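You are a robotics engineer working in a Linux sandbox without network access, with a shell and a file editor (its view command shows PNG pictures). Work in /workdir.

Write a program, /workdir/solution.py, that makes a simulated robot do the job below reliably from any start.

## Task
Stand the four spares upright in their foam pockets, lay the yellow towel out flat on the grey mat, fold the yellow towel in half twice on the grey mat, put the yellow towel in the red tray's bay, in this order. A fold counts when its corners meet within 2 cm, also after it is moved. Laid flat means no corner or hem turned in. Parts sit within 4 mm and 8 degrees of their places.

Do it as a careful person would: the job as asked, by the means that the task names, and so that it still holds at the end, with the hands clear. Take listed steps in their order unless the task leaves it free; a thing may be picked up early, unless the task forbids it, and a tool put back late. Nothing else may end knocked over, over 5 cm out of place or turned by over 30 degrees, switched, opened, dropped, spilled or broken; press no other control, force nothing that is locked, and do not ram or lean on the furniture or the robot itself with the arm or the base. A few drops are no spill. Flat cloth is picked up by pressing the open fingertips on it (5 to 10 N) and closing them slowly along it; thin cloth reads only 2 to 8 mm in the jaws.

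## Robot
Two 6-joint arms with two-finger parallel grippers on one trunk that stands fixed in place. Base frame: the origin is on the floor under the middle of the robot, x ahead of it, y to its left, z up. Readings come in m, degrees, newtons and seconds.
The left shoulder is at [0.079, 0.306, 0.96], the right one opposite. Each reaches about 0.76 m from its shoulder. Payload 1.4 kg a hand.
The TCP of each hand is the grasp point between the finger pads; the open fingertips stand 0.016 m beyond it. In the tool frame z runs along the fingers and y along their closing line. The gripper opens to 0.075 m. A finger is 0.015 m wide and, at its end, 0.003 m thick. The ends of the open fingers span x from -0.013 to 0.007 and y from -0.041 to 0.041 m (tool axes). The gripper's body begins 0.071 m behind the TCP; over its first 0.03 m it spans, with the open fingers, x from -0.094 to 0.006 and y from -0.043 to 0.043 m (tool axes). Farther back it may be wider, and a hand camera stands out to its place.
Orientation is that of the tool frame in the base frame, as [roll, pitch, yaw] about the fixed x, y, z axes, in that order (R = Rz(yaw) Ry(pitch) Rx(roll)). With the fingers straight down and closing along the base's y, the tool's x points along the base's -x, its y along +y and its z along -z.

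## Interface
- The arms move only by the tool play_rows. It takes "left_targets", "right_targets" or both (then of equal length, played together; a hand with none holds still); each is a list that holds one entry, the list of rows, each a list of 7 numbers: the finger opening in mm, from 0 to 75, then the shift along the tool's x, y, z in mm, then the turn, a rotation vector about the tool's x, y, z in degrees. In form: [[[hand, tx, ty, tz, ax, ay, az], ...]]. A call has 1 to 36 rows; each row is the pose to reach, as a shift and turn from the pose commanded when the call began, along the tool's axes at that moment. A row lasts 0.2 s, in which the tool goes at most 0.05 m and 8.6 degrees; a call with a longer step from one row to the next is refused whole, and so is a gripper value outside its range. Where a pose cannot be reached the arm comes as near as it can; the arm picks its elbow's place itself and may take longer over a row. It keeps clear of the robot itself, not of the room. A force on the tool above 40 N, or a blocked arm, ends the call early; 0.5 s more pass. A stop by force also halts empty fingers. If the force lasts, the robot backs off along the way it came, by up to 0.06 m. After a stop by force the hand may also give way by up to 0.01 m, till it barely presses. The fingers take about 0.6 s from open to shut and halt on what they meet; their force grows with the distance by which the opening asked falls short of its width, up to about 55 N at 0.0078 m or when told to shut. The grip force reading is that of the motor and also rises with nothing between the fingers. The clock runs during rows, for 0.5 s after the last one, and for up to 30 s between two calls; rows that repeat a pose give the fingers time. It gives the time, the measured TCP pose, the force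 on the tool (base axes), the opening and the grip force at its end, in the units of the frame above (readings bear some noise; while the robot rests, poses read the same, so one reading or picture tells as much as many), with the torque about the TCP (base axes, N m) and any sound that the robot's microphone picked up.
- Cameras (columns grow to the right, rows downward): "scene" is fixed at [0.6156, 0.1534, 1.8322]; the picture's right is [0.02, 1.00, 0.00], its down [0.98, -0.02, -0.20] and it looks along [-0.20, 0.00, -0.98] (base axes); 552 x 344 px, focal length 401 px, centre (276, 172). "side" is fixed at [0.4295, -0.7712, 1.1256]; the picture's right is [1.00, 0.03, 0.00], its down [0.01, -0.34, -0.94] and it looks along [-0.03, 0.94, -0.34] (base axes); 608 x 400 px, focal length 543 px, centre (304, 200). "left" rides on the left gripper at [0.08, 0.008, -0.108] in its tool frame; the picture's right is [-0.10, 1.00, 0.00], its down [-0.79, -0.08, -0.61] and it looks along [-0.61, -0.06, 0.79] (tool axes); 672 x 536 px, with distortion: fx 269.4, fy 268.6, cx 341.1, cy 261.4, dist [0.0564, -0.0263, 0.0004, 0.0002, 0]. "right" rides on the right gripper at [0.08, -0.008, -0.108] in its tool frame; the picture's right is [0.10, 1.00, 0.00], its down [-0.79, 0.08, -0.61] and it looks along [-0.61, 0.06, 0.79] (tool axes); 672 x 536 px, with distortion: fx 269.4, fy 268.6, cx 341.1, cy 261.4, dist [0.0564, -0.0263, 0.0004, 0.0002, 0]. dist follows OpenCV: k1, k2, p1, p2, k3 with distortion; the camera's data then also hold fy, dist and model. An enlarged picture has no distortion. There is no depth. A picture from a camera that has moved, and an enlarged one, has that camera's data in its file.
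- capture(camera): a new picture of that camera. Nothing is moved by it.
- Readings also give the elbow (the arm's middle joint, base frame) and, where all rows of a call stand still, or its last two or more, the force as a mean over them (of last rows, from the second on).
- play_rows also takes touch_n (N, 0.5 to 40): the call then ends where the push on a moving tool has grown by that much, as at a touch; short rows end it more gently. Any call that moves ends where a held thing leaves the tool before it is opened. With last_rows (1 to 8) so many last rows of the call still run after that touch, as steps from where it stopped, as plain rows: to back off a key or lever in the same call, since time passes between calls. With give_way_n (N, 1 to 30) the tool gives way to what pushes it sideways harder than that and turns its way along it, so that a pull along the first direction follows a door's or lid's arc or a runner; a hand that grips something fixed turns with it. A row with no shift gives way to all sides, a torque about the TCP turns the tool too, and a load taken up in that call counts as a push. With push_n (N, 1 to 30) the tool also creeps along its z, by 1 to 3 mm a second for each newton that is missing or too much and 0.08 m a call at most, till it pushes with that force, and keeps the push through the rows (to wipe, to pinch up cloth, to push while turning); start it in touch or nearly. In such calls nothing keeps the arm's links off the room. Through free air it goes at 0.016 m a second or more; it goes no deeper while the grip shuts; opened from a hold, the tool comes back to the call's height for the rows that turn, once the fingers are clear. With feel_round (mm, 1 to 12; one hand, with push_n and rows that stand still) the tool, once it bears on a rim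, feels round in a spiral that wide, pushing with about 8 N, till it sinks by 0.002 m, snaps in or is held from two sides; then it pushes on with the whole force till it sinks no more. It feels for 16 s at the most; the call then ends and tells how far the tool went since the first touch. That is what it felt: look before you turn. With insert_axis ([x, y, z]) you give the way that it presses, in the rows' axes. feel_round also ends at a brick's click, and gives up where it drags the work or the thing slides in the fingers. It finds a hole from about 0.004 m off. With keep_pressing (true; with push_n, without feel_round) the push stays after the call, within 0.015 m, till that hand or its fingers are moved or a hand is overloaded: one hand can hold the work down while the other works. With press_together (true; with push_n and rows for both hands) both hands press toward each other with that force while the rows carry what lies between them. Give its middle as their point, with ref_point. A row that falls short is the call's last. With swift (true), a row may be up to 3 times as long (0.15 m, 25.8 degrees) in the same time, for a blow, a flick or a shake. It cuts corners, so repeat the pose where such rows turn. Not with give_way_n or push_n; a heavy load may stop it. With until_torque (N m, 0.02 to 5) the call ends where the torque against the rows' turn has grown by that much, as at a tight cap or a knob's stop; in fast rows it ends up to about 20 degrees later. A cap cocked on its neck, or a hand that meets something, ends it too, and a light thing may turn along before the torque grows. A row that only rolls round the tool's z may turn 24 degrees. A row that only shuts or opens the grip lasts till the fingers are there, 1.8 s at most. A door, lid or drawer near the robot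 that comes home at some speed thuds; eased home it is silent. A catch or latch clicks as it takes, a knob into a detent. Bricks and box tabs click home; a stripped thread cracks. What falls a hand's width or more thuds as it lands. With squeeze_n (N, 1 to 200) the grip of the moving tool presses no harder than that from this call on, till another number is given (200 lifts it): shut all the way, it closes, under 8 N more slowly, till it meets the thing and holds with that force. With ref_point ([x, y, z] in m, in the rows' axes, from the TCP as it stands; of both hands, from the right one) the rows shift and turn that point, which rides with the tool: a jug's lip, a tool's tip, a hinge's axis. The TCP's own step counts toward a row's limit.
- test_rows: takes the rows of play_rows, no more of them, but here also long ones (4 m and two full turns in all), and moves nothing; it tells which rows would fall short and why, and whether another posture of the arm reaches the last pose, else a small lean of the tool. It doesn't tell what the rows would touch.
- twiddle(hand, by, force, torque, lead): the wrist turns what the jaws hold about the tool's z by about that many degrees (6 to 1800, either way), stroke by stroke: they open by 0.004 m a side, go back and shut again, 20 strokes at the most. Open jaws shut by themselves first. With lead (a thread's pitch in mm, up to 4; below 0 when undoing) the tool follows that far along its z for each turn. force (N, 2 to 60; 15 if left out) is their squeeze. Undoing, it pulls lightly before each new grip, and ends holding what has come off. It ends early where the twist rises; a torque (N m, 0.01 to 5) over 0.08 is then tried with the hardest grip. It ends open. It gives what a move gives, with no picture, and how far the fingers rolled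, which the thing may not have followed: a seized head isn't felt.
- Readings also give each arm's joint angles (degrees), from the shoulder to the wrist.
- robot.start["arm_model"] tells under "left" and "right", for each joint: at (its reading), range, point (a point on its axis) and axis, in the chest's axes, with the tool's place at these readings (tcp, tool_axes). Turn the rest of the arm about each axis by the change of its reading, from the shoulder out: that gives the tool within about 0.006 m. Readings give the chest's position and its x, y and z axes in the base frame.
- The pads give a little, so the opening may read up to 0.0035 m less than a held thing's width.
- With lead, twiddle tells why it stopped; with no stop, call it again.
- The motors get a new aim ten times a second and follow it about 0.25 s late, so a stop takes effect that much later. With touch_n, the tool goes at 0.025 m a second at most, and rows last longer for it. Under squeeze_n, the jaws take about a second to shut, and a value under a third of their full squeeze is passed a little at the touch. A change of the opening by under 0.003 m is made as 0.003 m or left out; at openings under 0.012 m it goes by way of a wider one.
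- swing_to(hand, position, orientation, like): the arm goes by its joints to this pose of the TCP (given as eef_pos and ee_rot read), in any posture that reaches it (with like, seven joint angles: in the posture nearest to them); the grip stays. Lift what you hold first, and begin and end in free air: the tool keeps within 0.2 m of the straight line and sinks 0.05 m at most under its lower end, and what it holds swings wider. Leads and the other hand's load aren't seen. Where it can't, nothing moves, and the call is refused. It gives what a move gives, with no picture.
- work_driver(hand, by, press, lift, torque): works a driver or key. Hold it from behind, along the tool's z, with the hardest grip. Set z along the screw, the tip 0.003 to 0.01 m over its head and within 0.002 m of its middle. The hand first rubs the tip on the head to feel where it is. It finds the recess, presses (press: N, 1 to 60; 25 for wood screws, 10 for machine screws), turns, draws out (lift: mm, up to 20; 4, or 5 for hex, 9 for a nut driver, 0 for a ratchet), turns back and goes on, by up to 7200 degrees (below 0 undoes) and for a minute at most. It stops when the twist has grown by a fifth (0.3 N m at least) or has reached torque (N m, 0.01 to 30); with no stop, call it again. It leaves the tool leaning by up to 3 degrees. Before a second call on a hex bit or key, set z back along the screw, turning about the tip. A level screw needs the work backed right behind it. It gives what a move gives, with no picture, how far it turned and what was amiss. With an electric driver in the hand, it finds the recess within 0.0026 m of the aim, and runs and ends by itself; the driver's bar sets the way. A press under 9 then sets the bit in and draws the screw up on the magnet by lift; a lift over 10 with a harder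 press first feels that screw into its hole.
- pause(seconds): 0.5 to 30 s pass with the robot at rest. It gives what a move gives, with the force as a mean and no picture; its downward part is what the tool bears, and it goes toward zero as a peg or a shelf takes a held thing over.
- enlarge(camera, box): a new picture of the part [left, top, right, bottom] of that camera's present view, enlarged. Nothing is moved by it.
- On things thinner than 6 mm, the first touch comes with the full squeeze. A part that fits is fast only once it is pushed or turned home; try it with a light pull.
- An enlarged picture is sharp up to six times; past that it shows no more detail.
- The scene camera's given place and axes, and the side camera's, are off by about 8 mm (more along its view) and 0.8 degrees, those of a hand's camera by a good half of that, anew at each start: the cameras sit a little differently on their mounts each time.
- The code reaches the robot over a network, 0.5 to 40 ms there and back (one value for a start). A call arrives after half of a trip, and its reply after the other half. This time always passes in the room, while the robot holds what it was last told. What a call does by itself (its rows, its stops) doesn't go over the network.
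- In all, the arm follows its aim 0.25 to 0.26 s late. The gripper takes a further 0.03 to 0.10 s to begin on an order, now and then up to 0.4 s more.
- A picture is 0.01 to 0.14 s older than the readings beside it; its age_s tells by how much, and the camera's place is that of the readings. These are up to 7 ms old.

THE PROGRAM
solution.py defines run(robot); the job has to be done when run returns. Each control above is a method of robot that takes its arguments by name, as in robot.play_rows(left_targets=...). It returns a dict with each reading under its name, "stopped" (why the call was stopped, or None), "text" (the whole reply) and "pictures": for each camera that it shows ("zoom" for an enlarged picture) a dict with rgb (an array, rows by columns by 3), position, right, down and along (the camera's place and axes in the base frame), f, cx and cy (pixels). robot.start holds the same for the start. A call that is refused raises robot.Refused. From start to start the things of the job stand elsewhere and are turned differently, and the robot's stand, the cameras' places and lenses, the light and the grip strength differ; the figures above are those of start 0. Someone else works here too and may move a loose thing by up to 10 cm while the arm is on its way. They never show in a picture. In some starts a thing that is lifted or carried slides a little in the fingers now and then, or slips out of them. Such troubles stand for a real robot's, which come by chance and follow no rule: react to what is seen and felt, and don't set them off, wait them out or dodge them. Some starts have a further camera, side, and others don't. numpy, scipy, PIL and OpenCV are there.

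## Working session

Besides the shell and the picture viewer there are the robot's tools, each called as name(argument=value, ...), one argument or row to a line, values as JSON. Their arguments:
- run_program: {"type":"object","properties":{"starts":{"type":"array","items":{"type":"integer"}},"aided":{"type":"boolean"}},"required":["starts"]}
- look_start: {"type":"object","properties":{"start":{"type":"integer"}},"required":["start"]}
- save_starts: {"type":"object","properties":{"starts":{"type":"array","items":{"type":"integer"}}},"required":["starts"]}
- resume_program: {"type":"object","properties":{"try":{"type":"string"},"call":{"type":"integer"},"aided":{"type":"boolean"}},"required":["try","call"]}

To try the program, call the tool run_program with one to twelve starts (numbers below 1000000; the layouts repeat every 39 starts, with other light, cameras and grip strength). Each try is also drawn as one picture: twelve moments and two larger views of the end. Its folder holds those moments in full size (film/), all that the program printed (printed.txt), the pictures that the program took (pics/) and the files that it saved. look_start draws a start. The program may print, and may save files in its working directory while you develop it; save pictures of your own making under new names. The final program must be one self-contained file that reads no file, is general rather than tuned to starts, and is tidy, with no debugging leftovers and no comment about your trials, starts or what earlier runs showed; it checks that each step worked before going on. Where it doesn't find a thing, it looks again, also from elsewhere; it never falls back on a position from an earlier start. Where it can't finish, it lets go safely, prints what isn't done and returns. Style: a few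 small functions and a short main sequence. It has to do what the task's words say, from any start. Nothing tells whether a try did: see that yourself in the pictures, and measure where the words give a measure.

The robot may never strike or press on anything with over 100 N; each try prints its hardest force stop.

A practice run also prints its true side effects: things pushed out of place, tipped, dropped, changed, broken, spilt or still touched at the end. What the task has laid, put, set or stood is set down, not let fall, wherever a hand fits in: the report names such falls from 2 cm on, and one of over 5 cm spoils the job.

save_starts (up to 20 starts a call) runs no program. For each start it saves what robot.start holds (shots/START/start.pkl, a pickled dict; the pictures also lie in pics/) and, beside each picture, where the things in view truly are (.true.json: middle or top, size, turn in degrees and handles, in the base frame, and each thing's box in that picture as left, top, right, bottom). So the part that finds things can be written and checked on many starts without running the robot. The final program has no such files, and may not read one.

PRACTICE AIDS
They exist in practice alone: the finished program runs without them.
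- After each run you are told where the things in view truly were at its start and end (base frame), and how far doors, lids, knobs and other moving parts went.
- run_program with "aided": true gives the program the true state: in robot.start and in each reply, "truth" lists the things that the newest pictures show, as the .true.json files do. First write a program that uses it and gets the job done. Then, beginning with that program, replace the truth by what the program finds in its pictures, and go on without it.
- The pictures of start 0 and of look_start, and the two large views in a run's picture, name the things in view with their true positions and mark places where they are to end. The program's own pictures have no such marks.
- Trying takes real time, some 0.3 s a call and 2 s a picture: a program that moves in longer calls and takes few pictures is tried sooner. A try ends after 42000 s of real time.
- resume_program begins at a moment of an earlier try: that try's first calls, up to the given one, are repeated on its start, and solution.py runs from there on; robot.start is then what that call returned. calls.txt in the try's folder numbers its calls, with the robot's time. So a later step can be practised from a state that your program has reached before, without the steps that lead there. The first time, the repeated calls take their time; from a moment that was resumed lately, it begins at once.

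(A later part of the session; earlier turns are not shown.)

```bash
cd /workdir; cat src/c_arm.py
```

```text
# ---------------------------------------------------------------- arms

JOINTS = [0, 1, 3, 4, 5, 6]
BACKLASH = np.radians([0.22, 0.0, 0.0, 0.2, 0.0, 0.47])
SLACK = np.radians([0.3, 1.32, 0.95, 0.8, 0.5, 0.5]) + BACKLASH  # how far a joint trails its command
STIFFNESS = np.array([80.0, 80.0, 80.0, 10.0, 10.0, 10.0])       # N m per radian
CAMERA = np.array([0.087, 0.0, -0.133])                          # in tool axes, from the fingertips


class Chain:
    """The kinematics of one arm, up to the middle between its fingertips."""

    def __init__(self, start, hand, error=np.zeros(12)):
        model, chest = start["arm_model"][hand], np.array(start["chest position"])
        points, axes = np.array(model["point"])[JOINTS] + chest, np.array(model["axis"])[JOINTS]
        tool = Rotation.from_matrix(np.transpose(model["tool_axes"])).as_matrix()
        self.home = np.radians(model["at"])[JOINTS] - error[:6]
        self.range = np.radians(model["range"])[JOINTS].T
        self.safe = self.range + np.radians([[1, 1, 20, 1, 1, 1], [-1] * 6])
        self.easy = self.range + np.radians([[4, 4, 30, 4, 4, 4], [-4] * 6])
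        self.tip = shifted((model["tcp"] + chest + FINGERTIP * tool[:, 2], tool), error[6:], points[0])
        self.points = np.array([shifted((p, tool), error[6:], points[0])[0] for p in points])
        self.axes = np.array([turn(error[9:]) @ unit(a) for a in axes])

    def links(self, q):
        """The fingertip pose at these joint angles, and the places and axes of the joints."""
        R, t, points, axes = np.eye(3), np.zeros(3), [], []
        for point, axis, angle in zip(self.points, self.axes, q - self.home):
            points.append(R @ point + t)
            axes.append(R @ axis)
            R = R @ turn(axis * angle)
            t = points[-1] - R @ point
        return compose((t, R), self.tip), np.array(points), axes

    def pose(self, q):
        """The fingertip pose at these joint angles, and its Jacobian."""
        pose, points, axes = self.links(q)
        return pose, np.c_[np.cross(axes, pose[0] - points), axes].T

    def solve(self, goal, q=None, limits=None):
        """Joint angles that reach the goal's position and, as nearly as the arm can, its orientation."""
        low, high = self.easy if limits is None else limits
        q = np.clip(self.guess(goal) if q is None else q, low, high)
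        for weights in np.repeat([[1.0, 0.02], [1.0, 0.007]], 3, axis=1):
            for _ in range(30):
                (p, R), J = self.pose(q)
                error = np.r_[weights * np.r_[goal[0] - p, angle_of(goal[1] @ R.T)], np.zeros(6)]
                slopes = np.r_[J * weights[:, None], 0.07 * weights[3] * np.eye(6)]
                step = lsq_linear(slopes, error, (low - q, high - q), "bvls").x
                q = q + step * min(1, 0.3 / (np.abs(step).max() + 1e-9))
                if np.abs(step).max() < 3e-4:
                    break
        return q

    def guess(self, goal):
        q = np.radians([0.0, 45, 80, 50, 90, 0])
        q[0] = bearing(goal[0] - self.points[0]) * self.axes[0, 2]
        (_, R), J = self.pose(q)
        q[5] = angle_of(goal[1] @ R.T) @ J[3:, 5]
        return q


class Arm:
    """One arm: its readings, what it was last told, and what its camera has shown of its errors."""

    def __init__(self, start, hand):
        self.start, self.hand = start, hand
        self.stated = self.true = Chain(start, hand)
        self.base = self.stated.points[0]
        # Errors of the six joints, of the base's pose and of the camera's mount.
        self.error = np.zeros(18)
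        self.doubt = spread([0.015] + [0.035] * 5, [0.015, 0.015, 0.004], [0.004, 0.004, 0.012],
                            [0.005] * 3, [0.006] * 3)
        self.play, self.strain, self.sag = np.zeros(6), np.zeros(6), np.radians([0, -0.22, -0.25, 0, 0, 0])
        self.read(start)
        self.command, self.aim, self.q_seen = self.reading, self.pose, self.q
        self.opening, self.grey, self.stuck, self.blocked = 0.075, None, False, []
        self.leftmost = 0.58  # how far the joints may go toward the wall, until the bench has been seen

    def read(self, reply):
        R = Rotation.from_euler("xyz", reply[self.hand + "_ee_rot"], degrees=True).as_matrix()
        self.reading = reply[self.hand + "_eef_pos"] + FINGERTIP * R[:, 2], R
        self.angles = [float(angle) for angle in reply[self.hand + "_joint angles"]]
        self.q = self.stated.solve(self.reading, np.radians(self.angles)[JOINTS], self.stated.range) - self.play
        self.pose = self.true.pose(self.q)[0]
        self.width, self.squeeze = reply[self.hand + "_grip_width"], reply[self.hand + "_gripper_force"]
        self.force = np.array(reply[self.hand + "_force"])  #dbg

    def off_the_wall(self, q):
        """These joint angles, or others that shift the hand far enough to keep its wrist and camera off the wall."""
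        (p, R), points, _ = self.true.links(q)
        excess = max(points[:, 1].max(), (p + R @ CAMERA)[1] - 0.01) - self.leftmost
        return self.true.solve((p - excess * Y, R), q, self.true.safe) if excess > 0 else q

    def reaches(self, goal, slant=0.02):
        (p, R), _ = self.true.pose(self.off_the_wall(self.true.solve(goal)))
        return norm(p - goal[0]) < 0.002 and norm(angle_of(R @ goal[1].T)) < slant

    def commands(self, path, forces):
        """Poses to command so that the soft joints follow the path and press with these forces."""
        lag = self.stated.solve(self.command, self.q, self.stated.range) - self.q - self.strain - self.sag
        lag = np.clip(lag, -1.6 * SLACK, 1.6 * SLACK)
        low, high, poses = np.minimum(-SLACK, lag), np.maximum(SLACK, lag), []
        for before, q, force in zip([self.q] + path, path, forces):
            lag = np.clip(lag + 12 * (q - before), low, high)
            self.strain = self.true.pose(q)[1][:3].T @ force / STIFFNESS
            told = np.clip(q + lag + self.strain + self.sag, *(self.stated.range + [[0.01], [-0.01]]))
            poses.append(self.stated.pose(told)[0])
        self.play = BACKLASH * np.clip(lag / SLACK, -1, 1)
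        return poses

    def row(self, pose, opening):
        (p0, R0), (p, R) = self.command, pose
        shift = R0.T @ (p - p0 - FINGERTIP * (R - R0)[:, 2])
        return np.r_[opening * 1000, shift * 1000, np.degrees(angle_of(R0.T @ R))].tolist()

    def camera(self, picture):
        """The camera's believed pose, and how it depends on the errors."""
        (eye, axes), (p, R) = View.stated_pose(picture), self.reading
        mount = R.T @ (eye - p), R.T @ axes
        mount = shifted(mount, self.error[12:], mount[0])
        (p, R), J = self.true.pose(self.q)
        eye = p + R @ mount[0]
        slopes = np.c_[lever(eye - p) @ J, lever(eye - self.base), np.kron(np.eye(2), R)]
        return (eye, R @ mount[1]), slopes

    def finger_offset(self, pictures):
        """How far from their stated place, in tool axes, the pictures show the ends of the open fingers."""
        view, (p, R) = View(pictures[-1]), self.reading
        light = cv2.GaussianBlur(np.float32([picture["rgb"] for picture in pictures]).max((0, 3)), (0, 0), 0.5)
        ends = np.array([p + R @ [0.007, side * (self.width / 2 + 0.0015), 0] for side in (-1, 1)])
        patch, found = np.stack(np.meshgrid(np.arange(-30, 30, 0.25), np.arange(-26, 36, 0.25)), -1), []
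        for pixel in view.project(ends):
            values = view.sample(light, pixel + patch)
            blobs = ndimage.label(values < np.percentile(values, [4, 50]).mean())[0]
            rows, columns = np.nonzero(blobs == np.bincount(blobs[-1], blobs[-1] > 0).argmax())
            found.append(pixel + [patch[0, columns[rows < rows.min() + 6], 0].mean(), patch[rows.min(), 0, 1]])
        a, b = view.rays(found)
        depths = np.linalg.lstsq(np.c_[-a, b], ends[1] - ends[0], rcond=None)[0]
        return R.T @ (view.pose[0] + np.c_[a, b] @ depths / 2 - ends.mean(0))

    def learn_fingers(self, offset):
        slopes = np.c_[np.zeros((3, 12)), -lever(np.array([-0.075, 0, 0.124]))[:3]]
        left_over = spread([0.0006] * 3)
        self.learn(slopes, slopes @ self.doubt @ slopes.T + left_over, offset - slopes @ self.error, left_over)

    def learn(self, slopes, prior, change, left_over):
        """Kalman update from a fit that began with this prior and ended at change with left_over doubt."""
        gain = self.doubt @ slopes.T @ np.linalg.inv(prior)
        self.error = self.error + gain @ change
        self.doubt = self.doubt - gain @ (prior - left_over) @ gain.T
        self.true = Chain(self.start, self.hand, self.error[:12])
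        self.pose = self.true.pose(self.q)[0]


def lever(arm):
    """How a small shift and turn about a pivot move a point at this distance from it."""
    return np.block([[np.eye(3), np.cross(np.eye(3), arm).T], [np.zeros((3, 3)), np.eye(3)]])


def between(a, b, share):
    return a[0] + (b[0] - a[0]) * share, a[1] @ turn(angle_of(a[1].T @ b[1]) * share)


def around(base, a, b, share):
    """A point on the way from a to b that swings round the base."""
    start, end = (complex(*(p - base)[:2]) for p in (a, b))
    swung = np.angle(start) + share * np.angle(end / start)
    reach = abs(start) + share * (abs(end) - abs(start))
    return at_height(base + reach * heading(swung), a[2] + share * (b[2] - a[2]))


def rows_needed(a, b):
    return max(norm(b[0] - a[0]) / 0.046, norm(angle_of(a[1].T @ b[1])) / 0.146)


class Rig:
    """The robot: moves both arms in the frame of the bench, and takes located pictures."""

    def __init__(self, robot):
        self.robot, self.t = robot, 0.0
        self.arm = {hand: Arm(robot.start, hand) for hand in HANDS}
        self.scene = robot.start["pictures"]["scene"]
        self.bench, self.terrain, self.spares, self.missed = None, None, make_spares(), []

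    def call(self, control, **arguments):
        try:
            reply = getattr(self.robot, control)(**arguments)
        except self.robot.Refused as refusal:
            raise Trouble(f"the robot refused {control}: {refusal}") from refusal
        if "left_eef_pos" in reply:
            for arm in self.arm.values():
                arm.read(reply)
                if reply.get("stopped"):
                    arm.command, arm.strain = arm.reading, np.zeros(6)
        self.last = reply  #dbg
        self.t = reply.get("t", self.t)
        if "truth" in reply: self.truth = {**getattr(self, "truth", {}), **{t["name"]: t for t in reply["truth"]}}  #dbg
        return reply

    def play(self, paths, openings=None, forces=None, **options):
        """Follows joint paths of equal length."""
        count = len(next(iter(paths.values())))
        plans, rows = {}, {hand: [] for hand in paths}
        for hand, path in paths.items():
            arm = self.arm[hand]
            push = np.broadcast_to((forces or {}).get(hand, 0.0), (count, 3))
            plans[hand] = [arm.command] + arm.commands(path, push)
            arm.aim = arm.true.pose(path[-1])[0]
        for i in range(count):
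            parts = int(max(rows_needed(*plan[i:i + 2]) for plan in plans.values())) + 1
            for hand, plan in plans.items():
                opening = openings[hand][i] if openings else self.arm[hand].opening
                rows[hand] += [(between(*plan[i:i + 2], (k + 1) / parts), opening) for k in range(parts)]
        while rows[hand]:
            turned = [max(norm(self.arm[h].row(*rows[h][k])[4:]) for h in rows) for k in range(len(rows[hand]))]
            length = min(36, np.argmax(np.r_[turned, 180] > 165))
            self.send({h: r[:length] for h, r in rows.items()}, **options)
            rows = {h: r[length:] for h, r in rows.items()}
        for hand in paths: a = self.arm[hand]; note(f"   t={self.t} {hand} p={a.pose[0]} e={np.round((a.pose[0] - a.aim[0]) * 1000, 1)} r={np.degrees(angle_of(a.pose[1] @ a.aim[1].T)).round(1)} tilt={np.degrees(tilt(-a.pose[1][:, 2])):.0f} F={a.force} w={a.width} g={a.squeeze} dq={np.degrees(a.q - paths[hand][-1]).round(1)}")  #dbg

    def send(self, rows, **options):
        """Plays one call of poses with openings, and makes sure that it ran to its end."""
        targets = {hand + "_targets": [[self.arm[hand].row(*row) for row in rows[hand]]] for hand in rows}
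        reply = self.call("play_rows", **targets, **options)
        short = any("out of reach" in key for key in reply)
        for hand, (*_, (pose, opening)) in rows.items():
            arm = self.arm[hand]
            arm.opening = opening
            if short:
                self.regain(hand)
            elif not reply["stopped"]:
                arm.command = pose
            elif "left the tool" not in reply["stopped"]:
                arm.blocked.append(arm.aim)
            arm.stuck = short
        if short or reply["stopped"]:
            note("SHORT" if short else "STOP", self.t, reply["stopped"], [v for k, v in reply.items() if "out of reach" in k])  #dbg
            raise Trouble("a move was stopped" if reply["stopped"] else "an arm cannot go there")

    def regain(self, hand):
        """Commands a hand afresh, since a call that fell short leaves its last command unknown.

        If the hand cannot stay where it is, it goes a little up, and outward or to its own side."""
        arm = self.arm[hand]
        (p, R), arm.command, arm.strain = arm.reading, arm.reading, np.zeros(6)
        angles = Rotation.from_matrix(R).as_euler("xyz", degrees=True).tolist()
        outward = unit(unit(at_height(p - arm.base, 0)) + X)
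        for shift in (0.004 * Z, 0.03 * Z + 0.02 * outward, 0.03 * Z + 0.04 * SIDE[hand] * Y)[arm.stuck:]:
            with contextlib.suppress(Trouble):
                self.call("swing_to", hand=hand, position=(p + shift - FINGERTIP * R[:, 2]).tolist(),
                          orientation=angles, like=arm.angles)
                arm.command = p + shift, R
                note("   regained", shift)  #dbg
                break

    def move(self, ways, step=0.04, swing=False, opening=None, **options):
        """Takes each hand through its poses: along straight lines, or round its base with swing."""
        ways = {hand: way if isinstance(way, list) else [way] for hand, way in ways.items()}
        paths = {hand: [self.arm[hand].q] for hand in ways}
        legs = list(zip(*ways.values()))
        for goals in legs:
            ends = {}
            for hand, goal in zip(ways, goals):
                chain = self.arm[hand].true
                ends[hand] = [(q, chain.pose(q)[0]) for q in (paths[hand][-1], chain.solve(goal))]
            length = max(max(norm(b[0] - a[0]) / step, np.abs(q1 - q0).max() / 0.14)
                         for (q0, a), (q1, b) in ends.values())
            shares = np.linspace(0, 1, int(length) + 2)[1:]
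            if goals is legs[-1] and length * step > 0.012:
                shares = np.r_[shares[:-1], 1 - shares[0] * np.array([0.4, 0.12, 0])]
            for hand, ((q0, a), (q1, b)) in ends.items():
                chain = self.arm[hand].true
                for share in shares:
                    q, p = q0 + (q1 - q0) * share, a[0] + (b[0] - a[0]) * share
                    if swing:
                        p = around(self.arm[hand].base, a[0], b[0], share)
                    q = chain.solve((p, chain.pose(q)[0][1]), q, chain.safe)
                    paths[hand].append(self.arm[hand].off_the_wall(q))
        for hand in ways if opening is not None else ():
            self.arm[hand].opening = opening
        self.play({hand: path[1:] for hand, path in paths.items()}, **options)

    def travel(self, goals, height=TRAVEL, **options):
        """Goes up to a safe height, across, and down to the goals."""
        ways = {}
        for hand, (p, R) in goals.items():
            here, turned = self.arm[hand].pose
            ways[hand] = [(at_height(here, max(here[2], height)), turned), (at_height(p, max(p[2], height)), R), (p, R)]
        legs = [k for k in range(3) if k == 1 or any(
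            norm(way[k][0] - (way[1][0] if k else self.arm[hand].pose[0])) > 0.005 for hand, way in ways.items())]
        self.move({hand: [way[k] for k in legs] for hand, way in ways.items()}, 0.045, swing=True, **options)

    def settle(self, goals, tolerance):
        """Repeats the move for the hands that have not got there."""
        off = {hand: goal for hand, goal in goals.items() if norm(self.arm[hand].pose[0] - goal[0]) > tolerance}
        if off:
            self.move(off)

    def lift(self, hands, height, **options):
        self.move({h: (self.arm[h].pose[0] + height * Z, self.arm[h].aim[1]) for h in hands}, **options)

    def grip(self, hands, opening, **options):
        targets = {hand + "_targets": [[[opening * 1000] + [0.0] * 6]] for hand in hands}
        self.call("play_rows", **targets, **options)
        for hand in hands:
            self.arm[hand].opening = opening
        note("   grip", self.t, [(self.arm[h].width, self.arm[h].squeeze) for h in hands], self.last["stopped"])  #dbg

    def park(self, hands=HANDS):
        """Swings the hands aside, out of the scene camera's view of the bench."""
        ways = {}
        for hand in hands:
            out = heading({"left": 1.33, "right": -0.26}[hand])
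            goal = at_height(self.arm[hand].base + 0.22 * out, 0.98)
            if norm(self.arm[hand].pose[0] - goal) > 0.02:
                ways[hand] = goal, hand_down(np.cross(Z, out))
        if ways:
            self.travel(ways)

    def look(self, hand):
        """A picture from a hand, located on the bench by its edges; this also corrects the arm's model."""
        arm = self.arm[hand]
        picture = self.call("capture", camera=hand)["pictures"][hand]
        drift = min(1.0, np.abs(arm.q - arm.q_seen).max() / 0.5)
        arm.doubt, arm.q_seen = arm.doubt + drift * spread([0.004] * 6, [0.001] * 3, [0] * 9), arm.q
        pose, slopes = arm.camera(picture)
        prior = slopes @ arm.doubt @ slopes.T + spread([0.0005] * 3, [0.002] * 3)
        view, edges = View(picture, pose), self.bench.edges(pose[0])
        arm.grey = view.classify(view.find_grey(self.bench.mat.centre, 0.42) if arm.grey is None else arm.grey).grey
        reaches = (48, 32, 20, 12, 6, 3) if np.trace(prior[3:, 3:]) > 0.03 ** 2 else (16, 10, 6, 3)
        change, left_over, agreeing = fit_edges(view, lambda x: (shifted(pose, x, pose[0]), edges), prior, reaches)
        before = arm.pose  #dbg
        if len(agreeing) >= 20:
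            arm.learn(slopes, prior, change, left_over)
            view.pose = shifted(pose, change, pose[0])
        note("   look", hand, len(agreeing), "d", ((arm.pose[0] - before[0]) * 1000).round(1), np.degrees(change[3:]).round(1), "sd", (np.sqrt(np.diag(left_over))[:3] * 1000).round(1))  #dbg
        self.keep(picture, view, hand)  #dbg
        return view

    def get_bearings(self):
        """Finds the bench, and from above it where each hand and its fingertips truly are."""
        self.park()
        self.bench = Bench(self.call("capture", camera="scene")["pictures"]["scene"])
        for arm in self.arm.values():
            arm.leftmost = self.bench.table.corners()[2:, 1].min() - 0.05
        pictures = {hand: [] for hand in HANDS}
        for ahead, aside, up, twist in ((-0.1, 0.16, 0.2, 0.3), (-0.05, 0.15, 0.13, -0.3), (-0.08, 0.15, 0.11, 0.1)):
            middle = self.bench.mat.centre + [ahead, -0.03, up]
            self.move({h: (middle + SIDE[h] * aside * Y, hand_down(heading(np.pi / 2 - SIDE[h] * twist)))
                       for h in HANDS}, 0.045, swing=True, opening=0.075)
            for hand in HANDS:
                pictures[hand].append(self.look(hand).picture)
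        for hand, arm in self.arm.items():
            arm.learn_fingers(arm.finger_offset(pictures[hand]))
            note("FINGERS", hand, (arm.finger_offset(pictures[hand]) * 1000).round(1))  #dbg

    def enlarge(self, camera, view, centre, radius):
        """An enlarged picture of what a camera, located by this view, sees around a point."""
        pixels = view.project(centre + radius * np.r_[view.pose[1].T[:2], -view.pose[1].T[:2]])
        box = np.clip([pixels.min(0), pixels.max(0)], 0, view.limit + 1).round().astype(int)
        if (box[1] - box[0]).min() < 10:
            raise Trouble("a place is out of the camera's view")
        picture = self.call("enlarge", camera=camera, box=box.ravel().tolist())["pictures"]["zoom"]
        pose = view.pose[0], view.pose[1] @ View.stated_pose(view.picture)[1].T @ View.stated_pose(picture)[1]
        closer = View(picture, pose).classify(self.bench.grey if camera == "scene" else view.grey)
        self.keep(picture, closer, "zoom" if camera == "scene" else "near")  #dbg
        return closer

    def overview(self, centre, radius):
        return self.enlarge("scene", View(self.scene, self.bench.eye), centre, radius)

    def keep(self, picture, view, tag):  #dbg
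        self.kept = getattr(self, "kept", 0) + 1  #dbg
        pickle.dump(dict(picture=picture, pose=view.pose, grey=view.grey, spares={s.name: s.pose for s in self.spares}, bench=dict(eye=self.bench.eye, **{n: (r.centre, r.yaw, r.size) for n, r in vars(self.bench).items() if isinstance(r, Rect)}), t=self.t, truth=getattr(self, "truth", None), arms={h: dict(pose=a.pose, reading=a.reading, width=a.width, error=a.error) for h, a in self.arm.items()}), open(f"v{self.kept:03d}_{tag}.pkl", "wb"))  #dbg
        note("   view", self.kept, tag)  #dbg
```

```bash
cd /workdir; cat src/d_room.py src/e_spare_sight.py
```

```text
# ---------------------------------------------------------------- room for the hands

@functools.cache
def hand_points(opening):
    """Points on the outside of a hand, in tool axes from the middle between its fingertips."""
    points = list(CAMERA + 0.017 * np.r_[np.eye(3), -np.eye(3)])
    points += [[x, 0, -0.135] for x in (0.02, 0.045)]
    for up in (0.0, 0.008, 0.016, 0.026, 0.04, 0.056, 0.071):
        back, thick = np.interp(up, [0, 0.04, 0.058, 0.071], [0.009, 0.04, 0.06, 0.094]), 0.003 + 0.54 * up
        for x in np.linspace(0.007, -back, 2 + int(back / 0.012)):
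            points += [[x, side * (opening / 2 + t), -up] for side in (-1, 1) for t in (0, thick / 2, thick)]
    points += [[x, y, -0.08] for x in (-0.094, -0.044, 0.006) for y in (-0.043, 0, 0.043)]
    points += [[-0.044 + 0.035 * a, 0.035 * b, -up] for a, b, _ in map(heading, range(6)) for up in (0.13, 0.19)]
    return np.array(points)


class Terrain:
    """A map of the heights on the bench."""

    STEP, MIDDLE, SIZE = 0.002, np.array([0.5, 0.1, TABLE]), (1.0, 1.6)

    def __init__(self, bench, spares):
        self.grid, self.table = level_grid(self.MIDDLE, self.SIZE, self.STEP), bench.table
        walled = np.abs(self.table.local(self.grid)[..., 1]) > TABLE_SIZE[1] / 2 + 0.01
        self.tops = np.where(walled, TABLE + 0.17, TABLE).astype(np.float32)
        for rect in (bench.board, bench.tray, bench.foam, bench.bay, Rect(DECK_TOP * Z, 0, DECK_SIZE)):
            self.cover(rect.corners(), rect.centre[2])
        for spare in spares:
            self.cover(placed(bench.foam.pose, section(spare.size + 0.005) + spare.pocket * Y), POCKET_FLOOR)

    def cells(self, points):
        cells = np.rint((np.asarray(points)[..., :2] - self.grid[0, 0, :2]) / self.STEP).astype(np.int32)
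        return np.clip(cells, 0, np.subtract(self.tops.shape, 1), dtype=np.int32)

    def cover(self, points, top):
        cv2.fillConvexPoly(self.tops, cv2.convexHull(self.cells(points)[:, ::-1].copy()), float(top))

    def heap_up(self, view, colour, height):
        """Adds the heaps of cloth of this colour that a view shows."""
        mask = (view.classes_at(view.project(self.grid + 0.015 * Z)) & colour > 0).astype(np.uint8)
        mask = cv2.morphologyEx(mask, cv2.MORPH_CLOSE, np.ones((5, 5)))
        depth = cv2.distanceTransform(cv2.morphologyEx(mask, cv2.MORPH_OPEN, np.ones((13, 13))), cv2.DIST_L2, 3)
        self.tops = np.maximum(self.tops, TABLE + np.minimum(height, np.sqrt(depth * self.STEP * 2.2 * height)))

    def including(self, spares):
        terrain = copy.copy(self)
        terrain.tops = self.tops.copy()
        for points in (placed(spare.pose, spare.hull) for spare in spares if spare.pose):
            terrain.cover(points, points[:, 2].max())
        return terrain

    def at(self, points):
        cells = self.cells(points)
        return self.tops[cells[..., 0], cells[..., 1]]

    def gaps(self, points, margin=0.0):
        """How high points are above the highest ground within a margin."""
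        shifts = margin * np.array([X, Y, -X, -Y]) if margin else [0.0]
        return points[..., 2] - np.max([self.at(points + shift) for shift in shifts], 0)

    def hides(self, points):
        return self.gaps(points, 0.006) < -0.004


# ---------------------------------------------------------------- finding the spares

POCKET_PLAY = 0.00186
WEAK_FIT, FAIR_FIT, GOOD_FIT = 0.55, 0.85, 1.3  # of at most 2
HONEY, PRINTED = YELLOW | AMBER, UNSEEN << 1
LIGHT = WHITE | UNSEEN << 2  # white, or any dull tone where it is in the shade
POSTURES = ((0, 0), (0.26, 1), (0.4, 1), (np.pi / 2, 0), (np.pi / 2, 1), (np.pi, 0))  # lean, and whether it may vary


def section(size):
    """32 points anticlockwise round a circle or, if the size's sides differ, a rectangle."""
    ring = np.array([heading(k * np.pi / 16) for k in range(32)])
    return ring / (1 if size[0] == size[1] else np.abs(ring).max(1, keepdims=True)) * [size[0], size[1], 0] / 2


def edge_rows(starts, ends, inner, outer):
    return np.c_[(starts + ends) / 2, ends - starts, inner, outer]


def moved_edges(edges, pose):
    return np.c_[placed(pose, edges[:, :3]), edges[:, 3:6] @ pose[1].T, edges[:, 6:]]


def fit_pose(view, edges, pose, prior, reaches):
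    """The pose near this one at which edge samples, given in its frame, fit the view; and the share that agrees.

    The reaches tell how far, in metres, each round of the fit looks for the edges."""
    def model(x):
        return view.pose, moved_edges(edges, shifted(pose, x, pose[0]))

    sight = (pose[0] - view.pose[0]) @ pose[1]
    change, _, agreeing = fit_edges(view, model, prior, np.int32(np.multiply(reaches, view.focal[0] / norm(sight)) + 2))
    lengths = np.linalg.norm(np.cross(edges[:, 3:6], sight), axis=1)
    return shifted(pose, change, pose[0]), lengths[agreeing].sum() / lengths.sum()


def fit_foam(view, bench, spares, prior):
    """The foam's pose as its pockets and the tray round it show it, and the share of their edges that is seen."""
    for spare in spares:
        if spare.pose:
            hidden = cv2.convexHull(np.int32(view.project(placed(spare.pose, 1.04 * spare.hull))))
            cv2.fillConvexPoly(view.classes, hidden, UNSEEN)
    pose = bench.foam.pose
    edges = np.vstack([edge_rows(s.rim, np.roll(s.rim, -1, 0), [DULL] * 32, [DULL] * 32) for s in spares]
                      + [moved_edges(tray_edges(bench.tray, view.pose[0], 0.004), inverse(pose))])
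    edges = edges[view.classes_at(view.project(placed(pose, edges[:, :3]))) != UNSEEN]
    if len(edges) < 20:
        raise Trouble("the foam is not in view")
    return fit_pose(view, edges, pose, prior, (0.006, 0.004, 0.002, 0.001, 0.0005))


class Spare:
    """A spare: its shape as a mesh of coloured faces, the place of its pocket, and where it was last seen.

    Its surfaces run from the middle of its foot to that of its top, each to a share of its width and height."""

    def __init__(self, name, size, pocket, marks, surfaces, squeeze, crest=0.0, reversible=False):
        self.name, self.size, self.pocket, self.marks = name, np.array(size), pocket, marks
        self.squeeze, self.reversible, self.round = squeeze, reversible, size[0] == size[1]
        self.pose, self.seated = None, False
        profile, colours = [np.zeros(2)], []
        for width, height, colour in surfaces:
            count = int(norm((profile[-1] - (width, height)) * [size[1] / 2, size[2]]) / 0.005) + 1
            profile += list(np.linspace(profile[-1], (width, height), count + 1)[1:])
            colours += [[colour] * 32] * count
        mesh = np.array([section(size) * width + (height - 0.5) * size[2] * Z for width, height in profile])
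        self.quads = np.array([mesh[:-1], np.roll(mesh[:-1], -1, 1), np.roll(mesh[1:], -1, 1), mesh[1:]])
        self.middles = self.quads.mean(0)
        self.normals = np.cross(self.quads[2] - self.quads[0], self.quads[3] - self.quads[1]) / 2
        self.sure = np.array(colours)
        self.maybe = np.select([self.sure & PRINTED > 0, self.sure == HONEY, self.sure == DARK, self.sure == LIGHT],
                               [ANY, HONEY | WOOD, DARK | GREY, DULL], self.sure)
        self.sure &= ANY
        self.vivid = self.sure[0, 0] & ~DULL
        self.hull = np.vstack([section(size)[::2] + up * Z for up in np.linspace(-0.5, 0.5, 4) * size[2]])
        self.hull = np.vstack([self.hull, (size[2] / 2 + crest) * Z])
        self.rim = section(self.size + POCKET_PLAY) + pocket * Y

    def seat(self, foam):
        """The spare's pose in its pocket, from the pose of the foam's top."""
        return compose(foam, (np.array([0, self.pocket, POCKET_FLOOR - FOAM_TOP + self.size[2] / 2]), np.eye(3)))

    def is_sunk(self, foam):
        off = placed(inverse(self.seat(foam)), self.pose[0])
        return norm(off[:2]) < 0.008 and off[2] < 0.006

    def shows_at(self, view, pose):
        """Whether the view has the spare's colour where its upper half would be in this pose."""
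        points = placed(pose, self.middles[self.middles[..., 2] > 0])
        return np.mean(view.classes_at(view.project(points)) == self.marks[0]) > 0.2

    def match(self, view, centres, turns, ground=None):
        """For each pose, the area of the faces that show in their colours less that of those that don't."""
        middles, normals = (v.reshape(-1, 3)[::3] for v in (self.middles, self.normals))
        sure, maybe = self.sure.ravel()[::3], self.maybe.ravel()[::3]
        sight = (view.pose[0] - centres)[:, None] @ turns - middles
        points = centres[:, None] + middles @ turns.transpose(0, 2, 1)
        area = ((sight * normals).sum(2) / np.linalg.norm(sight, axis=2)).clip(0)
        if ground:
            area[ground.hides(points)] = 0
        classes = view.classes_at(view.project(points))
        return (area * (1 * (classes & sure > 0) - (classes & (maybe | UNSEEN) == 0))).sum(1), area @ (sure > 0)

    def likeness(self, view, ground, pose):
        gain, area = self.match(view, pose[0][None], pose[1][None], ground)
        return gain[0] / max(area[0], 1e-6)

    def search(self, view, seed, ground, lean, free):
        """The pose with this lean, resting on the ground near the seed, that best matches the view's colours."""
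        random = np.random.default_rng(0)
        spins, azimuths = random.integers(0, 4, 240) * np.pi / 2, random.uniform(0, 2 * np.pi, 240)
        turns = Rotation.from_euler("zxz", np.c_[spins, np.full(240, lean), azimuths]).as_matrix()
        centres = seed + random.normal(0, 0.008, (240, 3))
        for scatter in (1.2, 0.8, 0.5, 0.3, 0.2, 0):
            centres[:, 2] -= ground.gaps(centres[:, None] + 0.9 * self.hull @ turns.transpose(0, 2, 1)).min(1) - 0.002
            best = np.tile(np.argsort(-self.match(view, centres, turns)[0])[:10], 12)
            nudges = random.normal(0, scatter, (120, 6)) * (np.arange(120) >= 10)[:, None]
            centres = centres[best] + 0.003 * nudges[:, :3]
            turns = Rotation.from_rotvec([0.1 * free, 0.1 * free, 0.2] * nudges[:, 3:]).as_matrix() @ turns[best]
        return centres[0], turns[0]

    def edges(self, eye):
        """Samples of the outline, the borders between colours and the top's rim, for an eye in the spare's frame."""
        facing, rows = ((eye - self.middles) * self.normals).sum(2) > 0, []
        top = self.normals[..., 2] > 0.9 * np.linalg.norm(self.normals, axis=2)
        for k, shift in enumerate(((1, 0), (0, -1), (-1, 0), (0, 1))):
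            starts, ends = self.quads[k], self.quads[(k + 1) % 4]
            open_to, sure, maybe, rim = (np.roll(v, shift, (0, 1)) for v in (facing, self.sure, self.maybe, top))
            border = ((sure > 0) | (self.sure == DARK)) & (sure & self.sure == 0) | rim & ~top & (k == 2)
            outer = np.where(open_to, maybe, ANY & ~self.sure & ~self.vivid)
            shown = facing & (self.sure > 0) & (starts != ends).any(2) & (~open_to | border) & (outer > 0)
            rows.append(edge_rows(starts[shown], ends[shown], self.maybe[shown], outer[shown]))
        return np.vstack(rows)

    def fit(self, view, ground, pose, prior):
        """A score for the pose near this one at which the spare's edges fit a close view, and that pose."""
        for reaches in ((0.005, 0.004), (0.003, 0.002), (0.001, 0.0006, 0.0006)):
            edges = self.edges(placed(inverse(pose), view.pose[0]))
            edges = edges[~ground.hides(placed(pose, edges[:, :3]))]
            if len(edges) < 8:
                return 0.0, pose
            pose, support = fit_pose(view, edges, pose, prior, reaches)
        return support + self.likeness(view, ground, pose) - 40 * max(0, self.depth_in(ground, pose) - 0.004), pose

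    def depth_in(self, ground, pose):
        return -ground.gaps(placed(pose, self.hull * [0.7, 0.7, 1] if pose[1][2, 2] > 0.5 else self.hull)).min()

    def label_agrees(self, view, pose):
        """From 1, if the end in view is a printed top or a plain foot, to -1 if it is not."""
        sight = unit(placed(inverse(pose), view.pose[0]))[2]
        end = placed(pose, level_grid(np.sign(sight) * self.size[2] / 2 * Z, 0.7 * self.size[:2], 0.001))
        contrast = view.sample(view.tone, view.project(end))[..., 0].std()
        return np.clip(4 * sight, -1, 1) * np.clip(contrast / 0.03 - 2, -1, 1)

    def oddness(self, view, ground, pose):
        """How much speaks against a pose: leaning on level ground, standing on its head, or a misplaced label."""
        lean, level = tilt(pose[1][:, 2]), np.ptp(ground.at(placed(pose, 1.2 * self.hull))) < 0.003
        return ((0.05 + 0.4 * level) * (abs(np.sin(2 * lean)) > 0.25) + 0.15 * (lean > 2.5)
                - 0.2 * (not self.round and self.label_agrees(view, pose)))

    def seek(self, view, ground, near, top, last=None):
        """The best fit of the spare near a point, where its top is expected in that direction."""
        fits, guesses = [], [(last, 0)] if last else []
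        for lean, free in POSTURES:
            centre, found = self.search(view, near, ground, lean, free)
            guesses += [((centre, R), free) for R in [found] + [found * [1, -1, -1]] * (lean == np.pi / 2)
                        if R[:, 2] @ top > 0 or not self.reversible]
        for guess, free in guesses:
            score, pose = self.fit(view, ground, guess, spread(0.003, 0.003, 0.002, [0.015 + 0.1 * free] * 2, 0.1))
            change = norm(pose[1][:, 2] - top)
            fits.append((score - self.oddness(view, ground, pose) - 0.02 * change - min(0.1, 0.3 * change), pose))
        note("   find", self.name, near, [(round(np.degrees(tilt(f[1][1][:, 2]))), round(float(f[0]), 2)) for f in fits])  #dbg
        return max(fits, key=first, default=(0.0, last))

    def find_again(self, view, ground):
        """Finds the spare near its last pose, at the distance from the camera at which it rests on the ground."""
        score, pose = self.seek(view, ground, self.pose[0], self.pose[1][:, 2], self.pose)
        self.pose = pose if score > FAIR_FIT else None
        if self.pose and abs(depth := self.depth_in(ground, self.pose)) < 0.005:
            sight = unit(view.pose[0] - self.pose[0])
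            self.pose = self.pose[0] + depth * (Z + sight[2] * at_height(sight, 0)), self.pose[1]
        return self.pose is not None

    def find_in_hand(self, view, ground, expected, hand):
        """The spare's pose between the pads of a hand, along which it may have slid or swung; with its score."""
        best, axes = (FAIR_FIT, expected), np.kron(np.eye(2), hand[1])
        prior = axes @ spread(0.003, 0.001, 0.003, 0.015, 0.05, 0.015) @ axes.T
        for swing, slide in itertools.product((0, 0.3, -0.3, 0.7, -0.7), (0, 0.005, -0.005, 0.012)):
            guess = shifted(expected, np.r_[-slide * Z, swing * hand[1][:, 1]], placed(hand, -0.008 * Z))
            score, pose = self.fit(view, ground, guess, prior)
            change = 20 * norm(pose[0] - expected[0]) + norm(pose[1][:, 2] - expected[1][:, 2])
            best = max(best, (score - min(0.5, change), pose), key=first)
            if best[0] > 1.5:
                break
        return best

    def sightings(self, view, ground, others):
        """Places on the table, away from the others, where a wide view may show the spare; the likeliest first."""
        grid, found = level_grid(ground.table.centre + 0.03 * Z, ground.table.size - 0.04, 0.003), []
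        masks = [(view.classes_at(view.project(grid)) & mark > 0).astype(np.float32) for mark in self.marks]
        peaks = np.max([cv2.GaussianBlur(m, (0, 0), 3.5) - 2 * cv2.GaussianBlur(m, (0, 0), 12) for m in masks], 0)
        for _ in range(8):
            for point in others:
                peaks[np.linalg.norm((grid - point)[..., :2], axis=2) < 0.028] = -1
            others = [grid.reshape(-1, 3)[peaks.argmax()]]
            poses = [self.search(view, others[0], ground, lean, 0) for lean in (0, np.pi / 2)]
            found.append(max(((self.likeness(view, ground, pose), pose[0]) for pose in poses), key=first))
        return [centre for likeness, centre in sorted(found, key=first, reverse=True)
                if likeness > 0.3 and ground.table.outside(centre) < -0.015]


def make_spares():
    box = [(1, 0, GREEN), (1, 1, GREEN), (0.9, 1, GREEN), (0, 1, GREEN | PRINTED)]
    jar = [(1, 0, HONEY), (1, 0.705, HONEY), (1.005, 1, LIGHT), (0.8, 1, LIGHT), (0, 1, WHITE | PRINTED)]
    reel = [(1, 0, BLUE), (1, 0.06, BLUE), (1, 0.8, PRINTED), (1, 0.94, ANY & ~BLUE), (1, 1, BLUE), (0, 1, BLUE)]
    capacitor = [(1.0, 0, WHITE), (1.0, 0.99, LIGHT), (0.92, 1.02, PRINTED), (0, 1.02, DARK)]
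    return [Spare("crimp box", (0.052, 0.028, 0.032), -0.028, [GREEN], box, 20),
            Spare("flux jar", (0.042, 0.042, 0.0333), 0.030, [WHITE, WHITE | AMBER], jar, 30),
            Spare("solder reel", (0.036, 0.036, 0.034), 0.084, [BLUE, BLUE | NAVY], reel, 30, reversible=True),
            Spare("capacitor", (0.030, 0.030, 0.050), -0.082, [WHITE, WHITE | DARK], capacitor, 30, crest=0.006)]
```

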